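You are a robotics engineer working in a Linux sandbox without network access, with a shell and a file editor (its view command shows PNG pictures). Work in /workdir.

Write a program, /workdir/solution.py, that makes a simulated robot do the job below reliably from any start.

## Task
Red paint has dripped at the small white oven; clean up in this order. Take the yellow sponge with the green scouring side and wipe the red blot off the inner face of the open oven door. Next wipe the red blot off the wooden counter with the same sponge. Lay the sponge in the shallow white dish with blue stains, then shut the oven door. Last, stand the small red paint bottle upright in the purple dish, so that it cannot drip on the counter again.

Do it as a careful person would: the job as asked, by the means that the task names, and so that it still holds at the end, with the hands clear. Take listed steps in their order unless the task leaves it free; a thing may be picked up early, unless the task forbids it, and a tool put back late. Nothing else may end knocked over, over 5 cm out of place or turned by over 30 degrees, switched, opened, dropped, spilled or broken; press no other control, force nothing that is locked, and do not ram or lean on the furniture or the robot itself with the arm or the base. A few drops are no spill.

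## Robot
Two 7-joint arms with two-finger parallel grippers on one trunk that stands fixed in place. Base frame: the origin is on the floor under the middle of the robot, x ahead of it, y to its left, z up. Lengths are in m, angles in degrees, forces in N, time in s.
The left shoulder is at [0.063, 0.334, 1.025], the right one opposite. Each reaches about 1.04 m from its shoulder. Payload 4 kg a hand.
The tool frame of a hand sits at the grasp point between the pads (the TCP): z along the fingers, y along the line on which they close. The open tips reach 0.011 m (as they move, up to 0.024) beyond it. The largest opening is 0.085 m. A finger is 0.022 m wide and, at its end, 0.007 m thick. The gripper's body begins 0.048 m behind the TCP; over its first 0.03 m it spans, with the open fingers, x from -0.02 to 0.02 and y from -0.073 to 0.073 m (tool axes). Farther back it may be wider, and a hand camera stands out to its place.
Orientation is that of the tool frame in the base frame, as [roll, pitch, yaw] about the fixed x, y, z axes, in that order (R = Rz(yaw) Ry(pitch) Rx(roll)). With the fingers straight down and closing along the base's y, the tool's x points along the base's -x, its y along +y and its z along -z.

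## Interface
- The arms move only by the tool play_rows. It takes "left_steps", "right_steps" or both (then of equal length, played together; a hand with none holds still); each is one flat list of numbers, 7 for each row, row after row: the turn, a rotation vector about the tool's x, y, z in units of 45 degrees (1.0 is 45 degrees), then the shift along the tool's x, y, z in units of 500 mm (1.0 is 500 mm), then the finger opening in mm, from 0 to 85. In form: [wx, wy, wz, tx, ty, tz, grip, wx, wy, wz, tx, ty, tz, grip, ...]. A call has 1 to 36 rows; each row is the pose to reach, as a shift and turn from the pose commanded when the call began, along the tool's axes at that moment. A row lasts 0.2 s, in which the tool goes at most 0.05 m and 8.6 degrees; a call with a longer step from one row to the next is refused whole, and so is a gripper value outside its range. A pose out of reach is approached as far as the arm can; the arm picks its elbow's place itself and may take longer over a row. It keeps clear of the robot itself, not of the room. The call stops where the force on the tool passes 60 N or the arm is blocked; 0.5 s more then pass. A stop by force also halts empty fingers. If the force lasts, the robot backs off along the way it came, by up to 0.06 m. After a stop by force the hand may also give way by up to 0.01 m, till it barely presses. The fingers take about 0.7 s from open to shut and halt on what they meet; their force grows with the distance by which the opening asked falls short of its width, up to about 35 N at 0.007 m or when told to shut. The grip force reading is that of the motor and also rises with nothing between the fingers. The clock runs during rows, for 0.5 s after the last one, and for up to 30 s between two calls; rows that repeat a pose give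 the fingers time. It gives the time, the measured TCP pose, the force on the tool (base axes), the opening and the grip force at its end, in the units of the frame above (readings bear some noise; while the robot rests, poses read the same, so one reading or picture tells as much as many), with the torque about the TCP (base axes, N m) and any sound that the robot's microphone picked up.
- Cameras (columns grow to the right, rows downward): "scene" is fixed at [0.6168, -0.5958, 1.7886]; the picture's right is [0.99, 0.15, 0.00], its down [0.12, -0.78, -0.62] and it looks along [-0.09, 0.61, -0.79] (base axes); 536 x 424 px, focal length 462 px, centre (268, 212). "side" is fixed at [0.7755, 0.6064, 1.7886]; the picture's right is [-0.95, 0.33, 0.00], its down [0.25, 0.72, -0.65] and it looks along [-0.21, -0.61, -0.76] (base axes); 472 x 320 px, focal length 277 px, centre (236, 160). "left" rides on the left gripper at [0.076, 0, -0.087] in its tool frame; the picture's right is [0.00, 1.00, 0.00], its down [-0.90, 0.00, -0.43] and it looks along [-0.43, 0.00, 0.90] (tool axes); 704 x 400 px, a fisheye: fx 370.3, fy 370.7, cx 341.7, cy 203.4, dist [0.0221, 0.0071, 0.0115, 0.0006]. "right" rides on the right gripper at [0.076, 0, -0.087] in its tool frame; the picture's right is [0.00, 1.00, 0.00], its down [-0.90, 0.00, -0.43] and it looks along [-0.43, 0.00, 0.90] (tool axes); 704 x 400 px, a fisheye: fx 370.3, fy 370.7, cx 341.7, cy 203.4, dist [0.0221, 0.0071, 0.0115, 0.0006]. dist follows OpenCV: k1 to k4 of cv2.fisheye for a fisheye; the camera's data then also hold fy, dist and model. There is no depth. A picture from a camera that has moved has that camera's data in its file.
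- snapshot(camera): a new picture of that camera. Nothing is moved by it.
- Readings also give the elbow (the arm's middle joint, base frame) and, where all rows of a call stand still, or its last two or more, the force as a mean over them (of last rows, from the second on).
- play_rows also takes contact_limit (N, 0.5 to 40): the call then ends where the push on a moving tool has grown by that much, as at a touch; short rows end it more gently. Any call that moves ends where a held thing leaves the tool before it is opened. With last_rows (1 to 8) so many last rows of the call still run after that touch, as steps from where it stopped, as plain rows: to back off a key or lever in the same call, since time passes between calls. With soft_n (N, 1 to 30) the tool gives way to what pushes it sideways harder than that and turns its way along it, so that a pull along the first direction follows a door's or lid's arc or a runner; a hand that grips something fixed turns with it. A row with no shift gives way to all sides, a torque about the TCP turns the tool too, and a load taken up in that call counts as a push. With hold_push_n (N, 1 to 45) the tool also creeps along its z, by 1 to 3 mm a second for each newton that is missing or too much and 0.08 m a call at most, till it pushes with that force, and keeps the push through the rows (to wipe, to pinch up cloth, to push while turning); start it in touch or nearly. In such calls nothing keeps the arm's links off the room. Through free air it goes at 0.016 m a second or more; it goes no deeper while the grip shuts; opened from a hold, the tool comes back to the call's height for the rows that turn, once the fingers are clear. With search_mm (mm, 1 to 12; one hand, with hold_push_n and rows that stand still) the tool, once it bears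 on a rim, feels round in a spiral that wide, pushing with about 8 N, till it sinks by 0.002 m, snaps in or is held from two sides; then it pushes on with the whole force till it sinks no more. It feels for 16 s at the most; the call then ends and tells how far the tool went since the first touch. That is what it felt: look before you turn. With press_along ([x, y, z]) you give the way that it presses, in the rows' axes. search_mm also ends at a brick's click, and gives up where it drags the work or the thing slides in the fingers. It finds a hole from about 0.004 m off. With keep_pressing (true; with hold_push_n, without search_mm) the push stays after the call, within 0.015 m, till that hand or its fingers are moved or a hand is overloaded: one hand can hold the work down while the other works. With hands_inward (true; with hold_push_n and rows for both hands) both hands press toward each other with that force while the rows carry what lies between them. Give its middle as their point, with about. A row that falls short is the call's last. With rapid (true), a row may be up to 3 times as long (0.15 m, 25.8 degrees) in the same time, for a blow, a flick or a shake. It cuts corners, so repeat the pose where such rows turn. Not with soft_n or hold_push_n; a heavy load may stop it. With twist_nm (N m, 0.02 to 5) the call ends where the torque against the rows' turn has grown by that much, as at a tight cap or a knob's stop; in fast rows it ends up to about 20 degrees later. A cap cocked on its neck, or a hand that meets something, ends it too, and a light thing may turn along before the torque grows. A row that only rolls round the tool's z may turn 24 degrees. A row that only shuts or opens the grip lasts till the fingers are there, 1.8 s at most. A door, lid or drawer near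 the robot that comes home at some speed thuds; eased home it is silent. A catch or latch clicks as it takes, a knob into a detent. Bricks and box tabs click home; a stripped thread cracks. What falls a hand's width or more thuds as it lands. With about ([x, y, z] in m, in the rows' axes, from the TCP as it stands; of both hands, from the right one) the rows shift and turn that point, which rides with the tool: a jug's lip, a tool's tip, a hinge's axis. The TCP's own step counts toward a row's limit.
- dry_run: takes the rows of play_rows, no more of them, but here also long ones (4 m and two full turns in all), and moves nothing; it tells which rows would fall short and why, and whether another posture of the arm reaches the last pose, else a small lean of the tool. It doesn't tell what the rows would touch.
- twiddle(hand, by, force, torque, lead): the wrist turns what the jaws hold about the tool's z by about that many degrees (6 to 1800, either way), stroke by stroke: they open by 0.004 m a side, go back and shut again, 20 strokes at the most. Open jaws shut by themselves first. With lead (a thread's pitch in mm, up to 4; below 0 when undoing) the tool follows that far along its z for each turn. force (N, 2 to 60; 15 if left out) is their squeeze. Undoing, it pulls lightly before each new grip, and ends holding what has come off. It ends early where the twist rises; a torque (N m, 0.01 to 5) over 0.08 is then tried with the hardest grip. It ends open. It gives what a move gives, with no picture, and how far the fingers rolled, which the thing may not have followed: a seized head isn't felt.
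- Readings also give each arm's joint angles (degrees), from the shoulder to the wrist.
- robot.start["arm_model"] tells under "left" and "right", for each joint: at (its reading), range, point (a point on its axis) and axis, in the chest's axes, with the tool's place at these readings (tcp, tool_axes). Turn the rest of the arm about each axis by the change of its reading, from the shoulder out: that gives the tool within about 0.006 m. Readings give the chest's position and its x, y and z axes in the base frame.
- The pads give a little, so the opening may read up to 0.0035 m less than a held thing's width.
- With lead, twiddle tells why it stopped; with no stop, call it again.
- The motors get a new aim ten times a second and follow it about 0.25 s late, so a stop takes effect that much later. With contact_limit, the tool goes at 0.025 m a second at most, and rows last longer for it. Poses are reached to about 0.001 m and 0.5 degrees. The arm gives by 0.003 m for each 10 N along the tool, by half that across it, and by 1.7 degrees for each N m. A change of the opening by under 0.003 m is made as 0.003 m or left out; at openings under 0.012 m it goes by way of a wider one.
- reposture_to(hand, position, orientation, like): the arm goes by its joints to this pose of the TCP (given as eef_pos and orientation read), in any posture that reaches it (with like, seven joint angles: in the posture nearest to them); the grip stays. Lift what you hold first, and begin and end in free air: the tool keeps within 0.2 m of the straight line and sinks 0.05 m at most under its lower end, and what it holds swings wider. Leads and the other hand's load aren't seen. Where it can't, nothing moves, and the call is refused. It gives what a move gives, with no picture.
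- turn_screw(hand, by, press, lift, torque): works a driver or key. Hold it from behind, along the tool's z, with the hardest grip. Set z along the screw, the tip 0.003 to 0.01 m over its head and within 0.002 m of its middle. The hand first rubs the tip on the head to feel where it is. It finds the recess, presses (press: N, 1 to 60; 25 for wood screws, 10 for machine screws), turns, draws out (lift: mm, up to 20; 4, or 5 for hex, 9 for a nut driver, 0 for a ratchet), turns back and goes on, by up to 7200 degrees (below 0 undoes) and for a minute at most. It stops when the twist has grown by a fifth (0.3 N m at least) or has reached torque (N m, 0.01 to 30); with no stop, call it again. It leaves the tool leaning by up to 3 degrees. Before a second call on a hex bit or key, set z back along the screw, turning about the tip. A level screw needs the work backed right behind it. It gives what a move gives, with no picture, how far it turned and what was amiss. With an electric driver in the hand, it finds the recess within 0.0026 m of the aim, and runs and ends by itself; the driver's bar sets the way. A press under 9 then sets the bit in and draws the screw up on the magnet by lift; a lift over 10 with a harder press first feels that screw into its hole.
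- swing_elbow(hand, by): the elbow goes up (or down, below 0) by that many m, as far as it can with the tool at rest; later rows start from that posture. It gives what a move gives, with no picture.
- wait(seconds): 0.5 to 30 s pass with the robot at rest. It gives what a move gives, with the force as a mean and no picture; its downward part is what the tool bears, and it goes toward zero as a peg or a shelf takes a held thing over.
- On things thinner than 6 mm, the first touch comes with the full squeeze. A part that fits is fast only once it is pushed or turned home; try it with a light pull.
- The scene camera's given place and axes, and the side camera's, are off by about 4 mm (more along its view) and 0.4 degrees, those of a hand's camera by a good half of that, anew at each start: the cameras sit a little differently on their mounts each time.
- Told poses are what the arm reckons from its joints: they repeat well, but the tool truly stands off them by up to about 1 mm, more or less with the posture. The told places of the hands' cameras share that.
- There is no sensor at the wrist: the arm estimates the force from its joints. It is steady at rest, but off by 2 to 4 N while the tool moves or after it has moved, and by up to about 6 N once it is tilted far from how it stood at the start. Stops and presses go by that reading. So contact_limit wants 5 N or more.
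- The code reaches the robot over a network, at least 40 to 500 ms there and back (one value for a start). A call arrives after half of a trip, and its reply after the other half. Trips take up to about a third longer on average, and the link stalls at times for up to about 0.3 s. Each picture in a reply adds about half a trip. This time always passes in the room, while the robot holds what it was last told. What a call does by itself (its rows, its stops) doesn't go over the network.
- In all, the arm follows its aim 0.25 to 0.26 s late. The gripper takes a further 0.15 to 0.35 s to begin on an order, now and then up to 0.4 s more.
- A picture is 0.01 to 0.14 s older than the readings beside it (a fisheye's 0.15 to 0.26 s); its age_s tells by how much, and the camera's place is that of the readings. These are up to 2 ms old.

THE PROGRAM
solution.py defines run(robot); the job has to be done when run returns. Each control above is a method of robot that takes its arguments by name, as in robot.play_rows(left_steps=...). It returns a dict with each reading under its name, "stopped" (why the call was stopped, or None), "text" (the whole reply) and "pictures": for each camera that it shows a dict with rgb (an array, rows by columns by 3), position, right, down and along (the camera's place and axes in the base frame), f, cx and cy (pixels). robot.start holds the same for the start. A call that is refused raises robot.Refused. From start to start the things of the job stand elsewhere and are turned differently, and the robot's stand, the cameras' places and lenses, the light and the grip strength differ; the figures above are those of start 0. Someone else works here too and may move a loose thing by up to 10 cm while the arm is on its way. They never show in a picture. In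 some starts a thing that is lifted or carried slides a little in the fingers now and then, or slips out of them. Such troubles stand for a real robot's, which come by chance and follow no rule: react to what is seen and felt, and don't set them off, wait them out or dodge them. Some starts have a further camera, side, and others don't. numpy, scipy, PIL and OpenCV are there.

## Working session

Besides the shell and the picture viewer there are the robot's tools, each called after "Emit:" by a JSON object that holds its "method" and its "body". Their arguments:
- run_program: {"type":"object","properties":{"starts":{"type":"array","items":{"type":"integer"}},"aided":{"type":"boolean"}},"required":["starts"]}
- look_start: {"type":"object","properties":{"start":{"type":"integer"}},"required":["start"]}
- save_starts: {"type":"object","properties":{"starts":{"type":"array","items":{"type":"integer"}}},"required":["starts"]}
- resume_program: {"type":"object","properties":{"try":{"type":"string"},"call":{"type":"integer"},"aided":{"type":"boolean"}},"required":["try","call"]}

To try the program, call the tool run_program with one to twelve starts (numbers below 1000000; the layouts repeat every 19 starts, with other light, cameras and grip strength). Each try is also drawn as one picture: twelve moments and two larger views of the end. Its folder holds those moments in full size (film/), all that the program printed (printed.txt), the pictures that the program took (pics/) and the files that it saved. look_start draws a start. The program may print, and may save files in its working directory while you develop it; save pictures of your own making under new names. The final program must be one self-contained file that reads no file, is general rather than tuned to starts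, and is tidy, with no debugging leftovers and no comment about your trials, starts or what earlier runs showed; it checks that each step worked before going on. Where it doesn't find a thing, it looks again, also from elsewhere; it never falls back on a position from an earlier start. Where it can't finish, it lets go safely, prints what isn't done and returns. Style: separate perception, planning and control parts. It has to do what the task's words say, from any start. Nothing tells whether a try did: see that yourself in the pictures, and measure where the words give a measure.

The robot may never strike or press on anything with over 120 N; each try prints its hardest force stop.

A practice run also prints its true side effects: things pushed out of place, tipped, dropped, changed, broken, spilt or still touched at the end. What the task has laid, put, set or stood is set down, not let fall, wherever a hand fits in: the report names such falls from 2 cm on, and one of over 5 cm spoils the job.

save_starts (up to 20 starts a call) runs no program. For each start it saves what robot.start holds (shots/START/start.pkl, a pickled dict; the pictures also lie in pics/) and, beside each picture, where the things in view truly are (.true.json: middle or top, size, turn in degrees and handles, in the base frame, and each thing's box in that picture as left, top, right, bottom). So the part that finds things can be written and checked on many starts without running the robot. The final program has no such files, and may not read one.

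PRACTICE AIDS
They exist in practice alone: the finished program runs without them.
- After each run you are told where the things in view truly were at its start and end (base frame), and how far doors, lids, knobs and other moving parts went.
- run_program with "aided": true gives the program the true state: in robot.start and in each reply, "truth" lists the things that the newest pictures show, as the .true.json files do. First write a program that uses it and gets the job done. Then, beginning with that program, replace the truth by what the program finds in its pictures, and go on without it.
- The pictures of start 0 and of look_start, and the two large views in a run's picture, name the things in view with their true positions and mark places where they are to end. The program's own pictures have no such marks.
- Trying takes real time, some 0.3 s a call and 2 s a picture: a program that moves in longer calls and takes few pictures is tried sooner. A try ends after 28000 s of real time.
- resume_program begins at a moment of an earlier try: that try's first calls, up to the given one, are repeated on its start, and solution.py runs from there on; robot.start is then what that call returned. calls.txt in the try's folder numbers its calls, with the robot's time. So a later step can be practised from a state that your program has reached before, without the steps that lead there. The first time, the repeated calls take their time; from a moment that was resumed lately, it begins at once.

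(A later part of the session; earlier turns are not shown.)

```bash
cd /workdir; cat src/p0.py src/p2.py
```

```text
"""Wipe the paint off the oven door and the counter, put the sponge away, shut the door, stow the bottle.

The right hand works with the sponge and shuts the door; the left hand moves the bottle.
The file has five parts: shapes, perception, planning, control, and the job that ties them together.
Lengths are in metres and angles in degrees, in the robot's base frame.
"""
import contextlib
import copy
import functools
import itertools
import math
from dataclasses import dataclass, replace

import cv2
import numpy as np
from scipy.spatial.transform import Rotation

# ======================================================================================
# Shapes: frames, and the sizes of the things and of the hand
# ======================================================================================

X, Y, Z = np.eye(3)
COUNTER_Z = 0.90
WORK_AREA = ((0.40, 1.00), (-0.70, 0.70))


def unit(v):
    return np.asarray(v, float) / np.linalg.norm(v)


def rot(axis, degrees):
    return Rotation.from_rotvec(unit(axis) * math.radians(degrees)).as_matrix()


def tool_axes(heading, lean):
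    """Fingers down, tipped forward by `lean` with the camera on top, pointing toward `heading`."""
    return rot(Z, heading) @ rot(Y, -lean) @ np.diag([1.0, -1.0, -1.0])


def bearing(v):
    return math.degrees(math.atan2(v[1], v[0]))


def wrap(degrees):
    return (degrees + 180) % 360 - 180


def flat_distance(a, b):
    return float(np.hypot(a[0] - b[0], a[1] - b[1]))


def best(options):
    """The option with the highest score, out of (score, option) pairs; None if there is none."""
    return max(options, key=lambda option: option[0], default=(0, None))[1]


class Pose:
    """A rigid frame. `a * b` chains two frames, `a(points)` maps local points outward."""

    def __init__(self, p, R=None):
        self.p = np.array(p, float)
        self.R = np.eye(3) if R is None else np.array(R, float)

    def __mul__(self, other):
        return Pose(self(other.p), self.R @ other.R)

    def __call__(self, points):
        return np.asarray(points, float) @ self.R.T + self.p

    def local(self, points):
        return (np.asarray(points, float) - self.p) @ self.R

    def inverse(self):
        return Pose(-self.R.T @ self.p, self.R.T)

    def shifted(self, offset):
        return Pose(self.p + offset, self.R)

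    def steps_to(self, goal, step, turn):
        """Poses up to and including `goal`, at most `step` and `turn` apart."""
        spin = Rotation.from_matrix(self.R.T @ goal.R).as_rotvec()
        count = max(1, math.ceil(max(np.linalg.norm(goal.p - self.p) / step,
                                     math.degrees(np.linalg.norm(spin)) / turn)))
        return [Pose(self.p + (goal.p - self.p) * share, self.R @ Rotation.from_rotvec(spin * share).as_matrix())
                for share in np.arange(1, count + 1) / count]


def ring(radius, z, count=20):
    angle = np.arange(count) * 2 * np.pi / count
    return np.stack([radius * np.cos(angle), radius * np.sin(angle), np.full(count, z)], 1)


def box_points(low, high, spacing=0.012):
    """Points on the faces of a box."""
    axes = [np.linspace(a, b, max(2, math.ceil((b - a) / spacing) + 1)) for a, b in zip(low, high)]
    grid = np.stack(np.meshgrid(*axes, indexing="ij"), -1).reshape(-1, 3)
    return grid[(np.isclose(grid, low) | np.isclose(grid, high)).any(1)]


def box_distance(points, low, high):
    """Signed distance from points to a box."""
    excess = np.maximum(np.asarray(low) - points, points - np.asarray(high))
    return np.linalg.norm(np.maximum(excess, 0), axis=-1) + np.minimum(excess.max(-1), 0)


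def column_distance(sideways, above):
    """Signed distance to an upright column, from the distances to its wall and to its top."""
    return np.hypot(np.maximum(sideways, 0), np.maximum(above, 0)) + np.minimum(np.maximum(sideways, above), 0)


@dataclass
class Sponge:
    """Its frame sits in the middle of the face it rests on: x along its length, z up."""
    FLAT = (0.090, 0.060, 0.032)
    ON_EDGE = (0.090, 0.032, 0.060)
    ON_END = (0.060, 0.032, 0.090)

    pose: Pose
    size: tuple = FLAT

    @property
    def bounds(self):
        length, width, height = self.size
        return (-length / 2, -width / 2, 0.0), (length / 2, width / 2, height)

    @property
    def middle(self):
        return self.pose(Z * self.size[2] / 2)

    def outline(self):
        return self.pose(box_points(*self.bounds, spacing=0.016))

    def distance(self, points):
        return box_distance(self.pose.local(points), *self.bounds)


@dataclass
class Bottle:
    """Its frame sits in the middle of its foot, z toward the cap."""
    RADIUS = 0.0175
    HEIGHT = 0.098
    BODY = np.vstack([ring(0.0170, 0.001), ring(0.0170, 0.059)])
    SHOULDER = np.vstack([ring(0.0168, 0.068), ring(0.0110, 0.079)])
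    CAP = np.vstack([ring(0.0120, 0.079), ring(0.0120, 0.098)])

    pose: Pose

    @property
    def tilt(self):
        return math.degrees(math.acos(np.clip(self.pose.R[2, 2], -1, 1)))

    @property
    def middle(self):
        return self.pose(Z * self.HEIGHT / 2)

    def outline(self):
        return self.pose(np.vstack([self.BODY, ring(self.RADIUS, 0.03), self.SHOULDER, self.CAP]))

    def distance(self, points):
        local = self.pose.local(points)
        return column_distance(np.hypot(local[..., 0], local[..., 1]) - self.RADIUS,
                               np.abs(local[..., 2] - self.HEIGHT / 2) - self.HEIGHT / 2)


@dataclass
class Dish:
    RADIUS = 0.0645
    WHITE_HEIGHT = 0.020
    PURPLE_HEIGHT = 0.036
    FLOOR = 0.004

    centre: np.ndarray
    height: float

    @property
    def middle(self):
        return self.centre + Z * self.height / 2

    def outline(self):
        return self.centre + np.vstack([ring(self.RADIUS, self.height), ring(0.04, 0.0)])

    def distance(self, points):
        local = points - self.centre
        radial = np.hypot(local[..., 0], local[..., 1])
        inside = self.FLOOR + (self.height - self.FLOOR) * np.clip((radial - 0.043) / 0.016, 0, 1)
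        return column_distance(radial - self.RADIUS, local[..., 2] - inside)


@dataclass
class Door:
    """The oven's drop-down door. `hinge` has x into the oven and y along the hinge, to the left."""
    WIDTH = 0.348
    LENGTH = 0.234
    THICKNESS = 0.012
    HINGE_HEIGHT = 0.022
    OPEN = 82.7
    HANDLE = ((-0.228, -0.12, -0.052), (-0.212, 0.12, 0.0))
    OVEN = ((0.004, -0.28, -0.03), (0.33, 0.178, 0.25))

    hinge: Pose
    angle: float = OPEN

    def leaf(self, angle=None):
        """Frame in the leaf's middle plane: x from the free edge toward the hinge, z out of the inner face."""
        return self.hinge * Pose(np.zeros(3), rot(Y, 90 - (self.angle if angle is None else angle)))

    @property
    def face(self):
        return self.leaf() * Pose(Z * self.THICKNESS / 2)

    @property
    def bounds(self):
        return (-self.LENGTH, -self.WIDTH / 2, -self.THICKNESS / 2), (0.0, self.WIDTH / 2, self.THICKNESS / 2)

    def covers(self, points, inset=0.0):
        local = self.face.local(points)
        return ((np.abs(local[..., 0] + self.LENGTH / 2) < self.LENGTH / 2 - inset)
                & (np.abs(local[..., 1]) < self.WIDTH / 2 - inset))

    def distance(self, points):
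        """Distance to the leaf with its handle, or to the oven."""
        on_leaf = self.leaf().local(points)
        return np.min([box_distance(on_leaf, *self.bounds), box_distance(on_leaf, *self.HANDLE),
                       box_distance(self.hinge.local(points), *self.OVEN)], axis=0)


@dataclass
class Blot:
    """Paint on a surface; `pose` sits in its middle, z out of the surface."""
    pose: Pose
    radius: float


class Clutter:
    """The other tall things, as columns over the marked cells of a grid on the work area."""
    HEIGHT = 0.115
    SPACING = 0.004

    def __init__(self, cells):
        self.sideways = (cv2.distanceTransform((~cells).astype(np.uint8), cv2.DIST_L2, 5) - 1) * self.SPACING

    def distance(self, points):
        cell = np.round((points[..., :2] - np.array(WORK_AREA)[:, 0]) / self.SPACING).astype(int)
        cell = np.clip(cell, 0, np.array(self.sideways.shape) - 1)
        return column_distance(self.sideways[cell[..., 0], cell[..., 1]], points[..., 2] - COUNTER_Z - self.HEIGHT)


def tip_reach(opening):
    """How far the fingertips stand beyond the tool's origin."""
    return 0.024 - 0.013 * (opening / 0.085) ** 2


def finger_parts(opening):
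    """Convex pieces of both fingers, each as points in the tool frame."""
    tip, inner = tip_reach(opening), opening / 2
    knuckle = 0.062 + 0.13 * opening
    sections = [(tip, inner, inner + 0.007, 0.011), (tip - 0.012, inner, inner + 0.014, 0.011),
                (tip - 0.037, inner, inner + 0.017, 0.012), (tip - 0.046, inner - 0.002, inner + 0.028, 0.018),
                (-0.060, 0.002, knuckle, 0.020), (-0.085, 0.0, 0.066, 0.028)]
    parts = []
    for side in (1, -1):
        corners = [np.array([[x * half, side * y, z] for x in (-1, 0, 1) for y in (near, (near + far) / 2, far)])
                   for z, near, far, half in sections]
        parts += [np.vstack([a + (b - a) * share for share in np.linspace(0, 1, 4)])
                  for a, b in zip(corners, corners[1:])]
    return parts


@functools.lru_cache
def hand_points(opening):
    """Points on the whole hand, with its camera and the wrist, in the tool frame."""
    wrist = [ring(0.046, z, 12) for z in np.arange(-0.085, -0.32, -0.025)]
    camera = box_points((0.04, -0.025, -0.125), (0.10, 0.025, -0.075), spacing=0.025)
    return np.vstack(finger_parts(opening) + wrist + [camera])


# ======================================================================================
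# Planning: choose hand poses that the arm reaches and that keep clear of everything else
# ======================================================================================

SHOULDERS = {"left": np.array([0.063, 0.334, 1.025]), "right": np.array([0.063, -0.334, 1.025])}
UPPER_ARM, FOREARM, WRIST_TO_TOOL = 0.4208, 0.3143, 0.3095
LOOKOUTS = {"left": Pose((0.54, 0.34, 1.23), tool_axes(0, 32)), "right": Pose((0.54, -0.18, 1.23), tool_axes(0, 32))}
WIDE, SHUT = 0.085, 0.0
SPONGE_OPEN, SPONGE_HOLD = 0.076, 0.040
BOTTLE_OPEN, BOTTLE_HOLD = 0.060, 0.026
HOVER = 0.05


@dataclass
class Room:
    """What is known of the things on the counter. A thing that is in a hand is not listed."""
    door: Door = None
    clutter: Clutter = None
    white: Dish = None
    purple: Dish = None
    sponge: Sponge = None
    bottle: Bottle = None

    @property
    def dishes(self):
        return [dish for dish in (self.white, self.purple) if dish]

    def without(self, *names):
        return replace(self, **dict.fromkeys(names))

    def clearance(self, poses, body):
        """Least distance from the things to a body, given as points in the tool frame, at any of these poses."""
        points = np.vstack([pose(body) for pose in poses])
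        return min((thing.distance(points).min() for thing in vars(self).values() if thing), default=1.0)

    def over_counter(self, point):
        """Whether a point lies safely behind the counter's edge, up to which the open door reaches."""
        return self.door.hinge.local(point)[0] > -Door.LENGTH


@dataclass
class Grasp:
    """`hand` grips `thing`; `slide` then brings it out from under the door."""
    hand: Pose
    thing: object
    slide: np.ndarray
    clearance: float


def within_reach(side, *poses):
    """Whether the arm gets to the poses with its elbow up, and its wrist within its bend and roll."""
    for pose in poses:
        line = pose(-Z * WRIST_TO_TOOL) - SHOULDERS[side]
        span = np.linalg.norm(line)
        if not 0.30 < span < 0.715:
            return False
        along = (UPPER_ARM ** 2 - FOREARM ** 2 + span ** 2) / (2 * span)
        elbow = line * along / span + unit(Z - line * line[2] / span ** 2) * math.sqrt(UPPER_ARM ** 2 - along ** 2)
        bend = math.degrees(math.acos(np.clip(unit(line - elbow) @ pose.R[:, 2], -1, 1)))
        roll = wrap(bearing(pose.R[:, 1]) + 90 - bearing(line))
        if bend > 108 or abs(roll) > 140:
            return False
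    return True


def body_points(opening, load=None):
    """The hand with what it holds."""
    return np.vstack([hand_points(opening), load.outline()]) if load else hand_points(opening)


def plan_route(room, start, goal, body):
    """Waypoints up, across and down, no higher than is needed."""
    for floor in min(start.p[2], goal.p[2]) + np.arange(0, 0.35, 0.01):
        first, second = (pose.shifted(Z * max(floor - pose.p[2], 0)) for pose in (start, goal))
        across = [first] + first.steps_to(second, 0.012, 5)
        if min(pose(body)[:, 2].min() for pose in across) > COUNTER_Z + 0.015 and room.clearance(across, body) > 0.015:
            break
    return [first, second, goal]


def plan_vantage(room, side, body, point, height, back, heading=0):
    """A pose from which the hand's camera sees a point ahead of the fingers."""
    for rise, extra in itertools.product((0, 0.03, 0.06, 0.1, 0.15), (0, 0.03, 0.06, 0.1)):
        place = np.array([point[0], point[1], COUNTER_Z + height + rise]) - rot(Z, heading) @ X * (back + extra)
        pose = Pose(place, tool_axes(heading, 30 + 100 * extra))
        if within_reach(side, pose) and room.clearance([pose], body) > 0.02:
            return pose
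    return LOOKOUTS[side]


def plan_sponge_grasp(room, sponge):
    """A grip across the sponge's middle with room for the open fingers; None if there is none."""
    room, options = room.without("sponge"), []
    leftward = room.door.hinge.R[:, 1]
    outline = sponge.outline()
    sheltered = outline[room.door.covers(outline, -0.006) & (room.door.face.local(outline)[:, 2] < -0.005)]
    slide = leftward * (Door.WIDTH / 2 + 0.008 - room.door.hinge.local(sheltered)[:, 1].min(initial=Door.WIDTH / 2 + 0.008))
    if slide.any() and room.without("door").clearance([Pose(slide * share) for share in (0.5, 1)], outline) < 0.003:
        return None
    opening = sponge.size[1] + 0.016
    for flip, lean in itertools.product((0, 180), (30, 20, 40, 10)):
        frame, axes = sponge.pose * Pose(np.zeros(3), rot(Z, flip)), tool_axes(0, lean)
        hand = frame * Pose(Z * 0.018 - axes[:, 2] * tip_reach(SPONGE_HOLD), axes)
        poses = [hand.shifted(Z * rise) for rise in np.arange(0, HOVER + 0.011, 0.015)] + [hand.shifted(slide)]
        if within_reach("right", *poses):
            clearance = room.clearance(poses, hand_points(opening))
            score = min(clearance, 0.012) - 1e-4 * abs(lean - 30) - 2e-5 * abs(bearing(frame.R[:, 0]))
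            options.append((score, Grasp(hand, replace(sponge, pose=frame), slide, clearance)))
    grasp = best(options)
    return grasp if grasp and grasp.clearance > 0.004 else None


def plan_drag(room, sponge, blots):
    """Shut fingers press on a sponge that cannot be gripped and draw it into the open: (hand pose, shift)."""
    room, options = room.without("sponge"), []
    outline, top = sponge.outline(), sponge.pose(Z * (sponge.size[2] - 0.008))
    for heading in range(0, 360, 15):
        way = rot(Z, heading) @ X
        for length in np.arange(0.01, 0.121, 0.01):
            moved = replace(sponge, pose=sponge.pose.shifted(way * length))
            on_paint = any(moved.distance(blot.pose.p) < blot.radius + 0.006 for blot in blots)
            toward_edge = way[0] < -0.01 and not room.over_counter(moved.middle)
            if on_paint or toward_edge or room.clearance([Pose(way * length)], outline[outline[:, 2] > top[2] - 0.012]) < 0.002:
                break
            if room.door.covers(moved.middle, -0.02):
                continue
            grasp = plan_sponge_grasp(room, moved)
            if grasp and grasp.clearance > 0.011:
                options.append((length + 0.5 * np.linalg.norm(grasp.slide), way, length))
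                break
    for _, way, length in sorted(options, key=lambda option: option[0]):
        lead = ((outline - top) @ way).max()
        for side_lean, offset in itertools.product((12, 25, 40), np.arange(-0.012, lead - 0.007, 0.003)):
            axes = rot(np.cross(Z, way), -side_lean) @ tool_axes(0, 12)
            hand = Pose(top + way * offset - axes[:, 2] * tip_reach(SHUT), axes)
            poses = [hand.shifted(Z * rise) for rise in np.arange(0, HOVER + 0.001, 0.01)] + [hand.shifted(way * length)]
            if within_reach("right", *poses) and room.clearance(poses, hand_points(SHUT)) > 0.007:
                # Pressed near its leading edge the sponge starts to roll, so it is moved in short pulls.
                return hand, way * (length + 0.008 if lead - offset > 0.034 else min(length + 0.008, 0.022))
    return None


def plan_strokes(room, spot, sponge):
    """Hand poses that rub the held sponge to and fro over a spot, in three lanes. The first is on the spot."""
    options = []
    for heading, swing, lane in itertools.product(range(-90, 91, 15), (0.03, 0.018), (0.016, 0.006)):
        frame = spot * Pose(np.zeros(3), rot(Z, heading))
        offsets = [(0, 0)] + [(x * lane, y * swing) for x in (0, -1, 1) for y in (1, -1, 1, -1)] + [(0, 0)]
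        poses = [frame * Pose((x, y, 0)) * sponge.pose.inverse() for x, y in offsets]
        extremes = [poses[index] for index in (5, 6, 9, 10)] + [poses[0].shifted(Z * HOVER)]
        if within_reach("right", *extremes):
            upper_half = sponge.outline()[sponge.pose.local(sponge.outline())[:, 2] > 0.02]
            clearance = room.clearance(extremes, np.vstack([hand_points(SPONGE_HOLD), upper_half]))
            options.append((min(clearance, 0.012) + 0.1 * (swing + lane) - 2e-5 * abs(heading), poses))
    return best(options)


def plan_inspection(room, spot, sponge, side):
    """A hand pose that holds the sponge to one side of a spot, so that the camera sees the spot past it."""
    for rise in np.arange(0.05, 0.2, 0.015):
        pose = spot * Pose((0.005, side * 0.125, rise)) * sponge.pose.inverse()
        if room.clearance([pose], body_points(SPONGE_HOLD, sponge)) > 0.018:
            break
    return pose


def plan_setting(room, side, place, load, opening):
    """The hand pose that sets a held thing upright on a place, with room to open the fingers there."""
    options = []
    own_heading = bearing(load.pose.inverse().R[:, 1]) + 90
    natural = bearing(place - SHOULDERS[side]) / 2
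    for heading in range(-90, 91, 10):
        hand = Pose(place, rot(Z, heading - own_heading)) * load.pose.inverse()
        poses = [hand.shifted(Z * rise) for rise in (0, HOVER, 2 * HOVER)]
        if within_reach(side, *poses):
            body = hand_points(opening)
            clearance = room.clearance(poses, body[body[:, 2] < -0.02])
            options.append((min(clearance, 0.02) - 1e-4 * abs(heading - natural), hand))
    return best(options)


def plan_free_place(room, near):
    """A bare place on the counter beside the oven, close to a point."""
    places = grid(room.door.hinge * level(-Door.HINGE_HEIGHT), (-0.19, -0.09), (0.25, 0.70), 0.02).reshape(-1, 3)
    return best((min(room.clearance([Pose(place)], [Z * 0.02]), 0.09) - 0.1 * flat_distance(place, near), place)
                for place in places)


def door_push(door, angle):
    """The pose in which the shut fingertips bear on the outside of the door's left corner at an angle of the door."""
    axes = door.hinge.R @ tool_axes(-20, 45)
    corner = door.leaf(angle)((-Door.LENGTH + 0.016, Door.WIDTH / 2 - 0.02, -Door.THICKNESS / 2))
    return Pose(corner - axes @ (0.011, 0, tip_reach(SHUT)), axes)


def plan_bottle_grasp(room, bottle):
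    """A grip on the upper half of the upright bottle's body; None if there is no room for one."""
    room, options = room.without("bottle"), []
    for heading, lean in itertools.product(range(-80, 81, 10), (30, 40)):
        axes = tool_axes(heading, lean)
        hand = Pose(bottle.pose(Z * 0.06) - axes[:, 2] * 0.01, axes)
        poses = [hand * Pose(-Z * back) for back in (0, 0.025, 0.05, 0.075)]
        if within_reach("left", *poses):
            clearance = room.clearance(poses, hand_points(BOTTLE_OPEN))
            score = min(clearance, 0.02) - 1e-4 * abs(heading + 10) - 2e-4 * (lean - 30)
            options.append((score, Grasp(hand, bottle, np.zeros(3), clearance)))
    grasp = best(options)
    return grasp if grasp and grasp.clearance > 0.002 else None
```

```bash
cd /workdir; cat src/p3.py src/p4.py
```

```text
# ======================================================================================
# Control: drive one arm through poses and read what it feels
# ======================================================================================


class Unfinished(Exception):
    """A step of the job cannot be done."""


class Mishap(Exception):
    """Something unforeseen broke off a motion; the step has to look again and start over."""


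class Arm:
    """One arm with its gripper and camera. `load` is what it holds, with its pose in the tool frame."""
    ROWS_PER_CALL = 36
    TURN_PER_ROW = 7.5

    def __init__(self, robot, side):
        self.robot, self.side = robot, side
        self.opening = WIDE
        self.load = None
        self._read(robot.start)

    def _read(self, reply):
        axes = Rotation.from_euler("xyz", reply[f"{self.side}_orientation"], degrees=True).as_matrix()
        self.pose = Pose(reply[f"{self.side}_eef_pos"], axes)
        self.gap = reply[f"{self.side}_finger_gap"]
        self.squeeze = reply[f"{self.side}_gripper_force"]
        self.stopped = reply.get("stopped")
        self.clicked = "click" in reply.get("text", "").partition("heard:")[2]

    def _play(self, goals, step, rest=0, **options):
        """Go through the goals in rows of at most `step`, then stand still for `rest` rows."""
        poses = [pose for start, goal in zip([self.pose, *goals], goals)
                 for pose in start.steps_to(goal, step, self.TURN_PER_ROW)]
        poses += poses[-1:] * rest
        rows = []
        for pose in poses[:self.ROWS_PER_CALL]:
            change = self.pose.inverse() * pose
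            rows += [*Rotation.from_matrix(change.R).as_rotvec(degrees=True) / 45, *change.p / 0.5, self.opening * 1000]
        self._read(self.robot.play_rows(**{f"{self.side}_steps": [float(value) for value in rows]}, **options))
        if self.load and not self.feels_load():
            self.load = None
            raise Mishap("what the hand held has slipped out")
        if not self.stopped and len(poses) > self.ROWS_PER_CALL:
            self._play(poses[self.ROWS_PER_CALL:], step, **options)

    def feels_load(self):
        return self.squeeze > 1.5

    @property
    def body(self):
        return body_points(max(self.opening, self.gap if not self.load else 0), self.load)

    @property
    def held(self):
        """The load in the base frame."""
        return replace(self.load, pose=self.pose * self.load.pose)

    def unfold(self, pose):
        """Go to a pose by the joints, into the posture with the elbow up and the wrist in the middle of its roll."""
        swing = bearing(pose.p - SHOULDERS[self.side])
        self._read(self.robot.reposture_to(
            hand=self.side, position=pose.p.tolist(), like=[swing, 15, 0, 70, 0, 65, -swing],
            orientation=Rotation.from_matrix(pose.R).as_euler("xyz", degrees=True).tolist()))

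    def move(self, *goals, step=0.035):
        """Move through free air and make sure that the hand arrives."""
        self._play(goals, step, rest=1)
        if not self.stopped and np.linalg.norm(self.pose.p - goals[-1].p) > 0.004:
            self._play(goals[-1:], step, rest=1)
        if self.stopped or np.linalg.norm(self.pose.p - goals[-1].p) > 0.012:
            raise Mishap(f"the {self.side} arm did not get where it should")

    def feel(self, goal, force):
        """Creep toward a pose; tells whether a touch of that force ended the motion."""
        self._play([goal], 0.004, contact_limit=force)
        return bool(self.stopped)

    def rub(self, goals, push, into):
        """Go through the goals while pressing along a direction with a steady force."""
        self._play(goals, 0.012, hold_push_n=push, press_along=(self.pose.R.T @ into).tolist())
        if self.stopped:
            raise Mishap("the wiping was stopped")

    def set_fingers(self, opening):
        self.opening = opening
        self._play([self.pose], 0.01, rest=3)

    def take(self, thing, opening):
        """Close the fingers on a thing; tells whether they hold it."""
        self.set_fingers(opening)
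        if self.feels_load():
            self.load = replace(thing, pose=self.pose.inverse() * thing.pose)
        return self.feels_load()

    def release(self, opening):
        self.load = None
        self.set_fingers(opening)

    def look(self):
        """A view from the hand's camera, with the fingers marked as hidden."""
        view = View(self.robot.snapshot(camera=self.side)["pictures"][self.side])
        return view.without(*(self.pose(part) for part in finger_parts(self.gap)))


# ======================================================================================
# The job: each step looks, plans, acts and checks, and starts over after a mishap
# ======================================================================================

WIPING_PUSH = 3.5


def retried(step):
    """After a mishap, draw the hands back and run the step again, up to a limit."""
    @functools.wraps(step)
    def run_step(job, *args):
        for _ in range(8):
            try:
                return step(job, *args)
            except Mishap as mishap:
                reason = str(mishap)
                print(f"Starting over: {reason}.")
                job.draw_back()
        raise Unfinished(reason)
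    return run_step


class Job:
    def __init__(self, robot):
        self.robot = robot
        self.left, self.right = Arm(robot, "left"), Arm(robot, "right")
        self.fixed_cameras = [name for name in ("scene", "side") if name in robot.start["pictures"]]
        self.room = Room()
        self.blots = {}

    # ---- Getting about and looking ----

    def travel(self, arm, goal):
        arm.move(*plan_route(self.room, arm.pose, goal, arm.body), step=0.025 if arm.load else 0.035)

    def draw_back(self):
        for arm in (self.left, self.right):
            if arm.pose.p[2] < COUNTER_Z + 0.11:
                with contextlib.suppress(Mishap):
                    arm.move(arm.pose.shifted(Z * HOVER) if arm.load else arm.pose * Pose(-Z * 0.07), step=0.02)

    def look(self, arm):
        """A view from a hand. It also tells how the hand's load sits now."""
        view = arm.look()
        if not arm.load:
            return view
        held = refit_held(view, arm.pose, arm.held)
        if held:
            arm.load = replace(held, pose=arm.pose.inverse() * held.pose)
        return view.without(arm.held.outline())

    def views(self, arm, point, height):
        """Views of a place: from above it, then from the other cameras, then from higher up and from its sides."""
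        def from_above(rise, sideways):
            back = 0.125 if arm.load else 0.06
            self.travel(arm, plan_vantage(self.room, arm.side, arm.body, point + Y * sideways, height + rise, back))
            return self.look(arm)

        yield from_above(0, 0)
        yield (self.left if arm is self.right else self.right).look()
        for camera in self.fixed_cameras:
            yield View(self.robot.snapshot(camera=camera)["pictures"][camera])
        for sideways in (0, 0.12, -0.12):
            yield from_above(0.03 if arm.load else 0.1, sideways)

    def search(self, what, find, arm, point, height):
        for view in self.views(arm, np.asarray(point, float), height):
            found = find(view)
            if found:
                return found
        raise Unfinished(f"{what} is nowhere to be seen")

    def locate(self, what, find, arm, point, height):
        """Search for a thing; if it is not where it was, go there and look again."""
        for _ in range(3):
            thing = self.search(what, find, arm, point, height)
            if flat_distance(thing.middle, point) < 0.04:
                break
            point = thing.middle
        return thing

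    def see_sponge(self, view):
        return find_sponge(view, self.room.door, self.room.dishes)

    def see_bottle(self, view):
        return find_bottle(view, self.room.door, self.room.dishes)

    def see_door_blot(self, view):
        door = self.room.door
        return find_blot(view, door.face, lambda points: door.covers(points, 0.012))

    def see_counter_blot(self, view):
        room = self.room

        def on_counter(points):
            x, y, _ = np.moveaxis(room.door.hinge.local(points), -1, 0)
            return (x > -Door.LENGTH - 0.02) & (x < 0.03) & (y > Door.WIDTH / 2)

        return find_blot(view.without(room.bottle.outline(), room.purple.outline()), level(COUNTER_Z), on_counter)

    @retried
    def survey(self):
        room = self.room
        for arm in (self.left, self.right):
            arm.unfold(LOOKOUTS[arm.side])
        seen = {arm: arm.look() for arm in (self.left, self.right)}

        def sight(what, find, arm):
            return find(seen[arm]) or self.search(what, find, arm, LOOKOUTS[arm.side].p + X * 0.1, 0.25)

        room.door = sight("the open oven door", find_door, self.right)
        room.clutter = find_clutter(seen[self.left], room.door)
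        room.white = sight("the white dish", lambda view: find_dish(view, Dish.WHITE_HEIGHT), self.right)
        room.purple = sight("the purple dish", lambda view: find_dish(view, Dish.PURPLE_HEIGHT), self.left)
        room.bottle = sight("the paint bottle", self.see_bottle, self.left)
        room.sponge = sight("the sponge", self.see_sponge, self.right)
        self.blots["door"] = sight("the blot on the door", self.see_door_blot, self.right)
        self.blots["counter"] = sight("the blot on the counter", self.see_counter_blot, self.right)
        self.travel(self.left, LOOKOUTS["left"])

    # ---- The sponge ----

    def fetch_sponge(self):
        """Get the sponge into the right hand, unless it is there."""
        arm, room = self.right, self.room
        for _ in range(12):
            if arm.load:
                return
            arm.opening = WIDE
            room.sponge = self.locate("the sponge", self.see_sponge, arm,
                                      room.sponge.middle if room.sponge else arm.pose.p, 0.16)
            grasp = plan_sponge_grasp(room, room.sponge)
            if grasp:
                self.grip_sponge(grasp)
            else:
                self.drag_sponge()
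        raise Unfinished("the sponge cannot be gripped")

    def drag_sponge(self):
        arm, room = self.right, self.room
        drag = plan_drag(room, room.sponge, self.blots.values()) or plan_drag(room, room.sponge, ())
        if not drag:
            raise Unfinished("the sponge is out of the fingers' reach")
        hand, shift = drag
        arm.opening = SHUT
        self.travel(arm, hand.shifted(Z * HOVER))
        arm.move(hand, step=0.01)
        arm.move(hand.shifted(shift), step=0.005)
        arm.move(arm.pose.shifted(Z * HOVER), step=0.02)
        room.sponge = replace(room.sponge, pose=room.sponge.pose.shifted(shift))

    def grip_sponge(self, grasp):
        arm, room = self.right, self.room
        arm.opening = grasp.thing.size[1] + SPONGE_OPEN - Sponge.FLAT[1]
        self.travel(arm, grasp.hand.shifted(Z * HOVER))
        sponge = self.see_sponge(arm.look())
        fresh = sponge and plan_sponge_grasp(room, sponge)
        room.sponge = sponge or room.sponge
        if not fresh or len(grasp.hand.steps_to(fresh.hand, 0.015, 20)) > 1:
            return
        arm.move(fresh.hand.shifted(Z * 0.035))
        if arm.feel(fresh.hand, 8):
            raise Mishap("the fingers met something beside the sponge")
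        if not arm.take(fresh.thing, fresh.thing.size[1] * SPONGE_HOLD / Sponge.FLAT[1]):
            arm.release(SPONGE_OPEN)
            raise Mishap("the fingers missed the sponge")
        room.sponge = None
        free = arm.pose.shifted(fresh.slide + Z * 0.003)
        arm.move(free, free.shifted(Z * 0.03), step=0.01)
        self.look(arm)

    @retried
    def inspect(self, blot, places):
        """The red marks on a grid of places round a blot."""
        self.fetch_sponge()
        arm = self.right
        middle = np.linalg.norm(places - blot.pose.p, axis=-1) < blot.radius + 0.015
        for side in (-1, 1):
            self.travel(arm, plan_inspection(self.room, blot.pose, arm.load, side))
            others = [thing.outline() for thing in (self.room.bottle, *self.room.dishes)]
            marks, seen = red_marks(self.look(arm).without(*others), places)
            if seen[middle].mean() > 0.9:
                return marks
        raise Mishap("the place of the blot is hidden")

    @retried
    def scrub(self, spot):
        self.fetch_sponge()
        arm, normal = self.right, spot.R[:, 2]
        strokes = plan_strokes(self.room, spot, arm.load)
        if not strokes:
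            raise Unfinished("the blot is out of reach")
        self.travel(arm, strokes[0].shifted(normal * 0.025))
        if not arm.feel(strokes[0].shifted(-normal * 0.02), 6):
            raise Mishap("the sponge did not meet the surface")
        depth = normal * ((arm.pose.p - strokes[0].p) @ normal - 0.001)
        arm.rub([pose.shifted(depth) for pose in strokes], WIPING_PUSH, -normal)
        arm.move(strokes[0].shifted(normal * 0.04), step=0.02)

    def wipe(self, name):
        """Rub a blot, and then whatever is left of it, until the camera sees no paint there."""
        blot, door = self.blots[name], self.room.door
        places = grid(blot.pose, (-0.07, 0.07), (-0.085, 0.085), 0.0005)
        on_surface = door.covers(places, 0.012) if name == "door" else ~door.covers(places, -0.04)
        apart = np.linalg.norm(places - blot.pose.p, axis=-1) > blot.radius + 0.012
        old_marks = grow(self.inspect(blot, places) & apart, 8)
        spot = blot.pose
        for _ in range(6):
            self.scrub(spot)
            paint = self.inspect(blot, places) & on_surface & ~old_marks
            if paint.sum() < 3:
                del self.blots[name]
                return
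            spot = Pose(places[paint].mean(0), spot.R)
        raise Unfinished(f"paint is left on the {name}")

    def set_down(self, arm, name, opening):
        """Lower the hand's load into the middle of a dish until it touches, and let go there."""
        room, dish = self.room, getattr(self.room, name)
        height = arm.pose.p[2] - arm.held.outline()[:, 2].min() + 0.055
        dish = self.locate(f"the {name} dish", lambda view: find_dish(view, dish.height), arm, dish.centre, height)
        for rise in (dish.height + 0.018, 0.02):
            setattr(room, name, dish)
            hand = plan_setting(room, arm.side, dish.centre + Z * Dish.FLOOR, arm.load, opening)
            if not hand:
                raise Unfinished(f"the {name} dish is out of reach")
            if rise == 0.02:
                break
            self.travel(arm, hand.shifted(Z * rise))
            dish = find_dish(self.look(arm), dish.height, near=dish.centre)
            if not dish:
                raise Mishap(f"the {name} dish is no longer under the hand")
        arm.move(hand.shifted(Z * 0.02), step=0.01)
        if not arm.feel(hand.shifted(-Z * 0.02), 5) or arm.pose.p[2] > hand.p[2] + 0.012:
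            raise Mishap(f"no touch on the floor of the {name} dish")
        thing = arm.held
        arm.release(opening)
        return thing

    @retried
    def lay_sponge(self):
        self.fetch_sponge()
        arm, room = self.right, self.room
        room.sponge = self.set_down(arm, "white", SPONGE_OPEN - 0.006)
        arm.move(arm.pose.shifted(Z * HOVER), step=0.02)
        room.sponge = self.locate("the sponge", self.see_sponge, arm, room.white.centre, 0.16)
        dish = find_dish(arm.look(), Dish.WHITE_HEIGHT, near=room.white.centre)
        if not dish or flat_distance(room.sponge.middle, dish.centre) > 0.02:
            raise Mishap("the sponge does not lie in the middle of the white dish")

    # ---- The door ----

    @retried
    def shut_door(self):
        """Lift the door by its corner with the fingertips, follow its arc, and press it home."""
        arm, room = self.right, self.room
        inward = room.door.hinge.R[:, 0]
        arm.opening = SHUT
        self.travel(arm, door_push(room.door, Door.OPEN + 6).shifted(Z * 0.1 - inward * 0.05))
        door = find_door(arm.look(), near=room.door) or room.door
        arc = [door_push(door, angle) for angle in np.linspace(Door.OPEN + 6, 10, 27)]
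        arm.move(arc[0].shifted(-inward * 0.05), step=0.025)
        arm.move(*arc, step=0.013)
        clicked = arm.clicked
        for force in (10, 25, 40):
            arm.feel(door_push(door, -4), force)
            clicked = clicked or arm.clicked
            if clicked:
                break
        home = clicked or (door_push(door, 0).p - arm.pose.p) @ inward < 0.006
        arm.move(arm.pose.shifted(-inward * 0.12), step=0.02)
        arm.opening = WIDE
        arm.move(LOOKOUTS["right"])
        if not home or find_door(arm.look(), near=door):
            raise Mishap("the oven door is not shut")
        room.door = replace(door, angle=0.0)

    # ---- The bottle ----

    def fetch_bottle(self):
        """Get the bottle into the left hand, unless it is there."""
        arm, room = self.left, self.room
        for _ in range(8):
            if arm.load:
                return
            arm.opening = BOTTLE_OPEN
            room.bottle = self.locate("the paint bottle", self.see_bottle, arm,
                                      room.bottle.middle if room.bottle else arm.pose.p, 0.19)
            grasp = room.bottle.tilt < 10 and plan_bottle_grasp(room, room.bottle)
            if not grasp:
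                break
            self.grip_bottle(grasp)
        raise Unfinished("the paint bottle cannot be gripped")

    def grip_bottle(self, grasp):
        arm, room = self.left, self.room
        self.travel(arm, grasp.hand * Pose(-Z * 0.075))
        bottle = self.see_bottle(arm.look())
        room.bottle = bottle or room.bottle
        if not bottle or bottle.tilt > 10 or flat_distance(bottle.middle, grasp.thing.middle) > 0.008:
            return
        arm.move(grasp.hand.shifted(bottle.middle - grasp.thing.middle), step=0.015)
        if not arm.take(bottle, BOTTLE_HOLD):
            arm.release(BOTTLE_OPEN)
            raise Mishap("the fingers missed the paint bottle")
        room.bottle = None
        arm.move(arm.pose.shifted(Z * 0.02), step=0.01)
        self.look(arm)

    @retried
    def stand_bottle(self):
        self.fetch_bottle()
        arm, room = self.left, self.room
        room.bottle = self.set_down(arm, "purple", BOTTLE_OPEN)
        arm.move(arm.pose * Pose(-Z * 0.09), step=0.015)
        room.bottle = self.locate("the paint bottle", self.see_bottle, arm, room.purple.centre, 0.19)
        dish = find_dish(arm.look(), Dish.PURPLE_HEIGHT, near=room.purple.centre)
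        if not dish or room.bottle.tilt > 10 or flat_distance(room.bottle.middle, dish.centre) > 0.025:
            raise Mishap("the paint bottle does not stand in the purple dish")

    # ---- The end ----

    def clear_hands(self):
        """Set down whatever is still held, and take both hands up and away."""
        for arm in (self.left, self.right):
            with contextlib.suppress(Mishap, self.robot.Refused):
                if arm.load:
                    place = plan_free_place(self.room, arm.pose.p)
                    hand = arm.pose.shifted(place - (*arm.held.middle[:2], arm.held.outline()[:, 2].min()))
                    self.travel(arm, hand.shifted(Z * 0.02))
                    arm.feel(hand.shifted(-Z * 0.02), 6)
                    arm.release(SPONGE_OPEN)
                    arm.move(arm.pose * Pose(-Z * 0.08), step=0.02)
                self.travel(arm, LOOKOUTS[arm.side])


def run(robot):
    job = Job(robot)
    steps = [("look over the counter", job.survey),
             ("wipe the oven door", lambda: job.wipe("door")),
             ("wipe the counter", lambda: job.wipe("counter")),
             ("lay the sponge in the white dish", job.lay_sponge),
             ("shut the oven door", job.shut_door),
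             ("stand the paint bottle in the purple dish", job.stand_bottle)]
    for index, (name, step) in enumerate(steps):
        try:
            step()
        except (Unfinished, robot.Refused) as reason:
            print(f"Stopped: {reason}. Not done: {'; '.join(name for name, _ in steps[index:])}.")
            break
        print(f"Done: {name}.")
    job.clear_hands()
```

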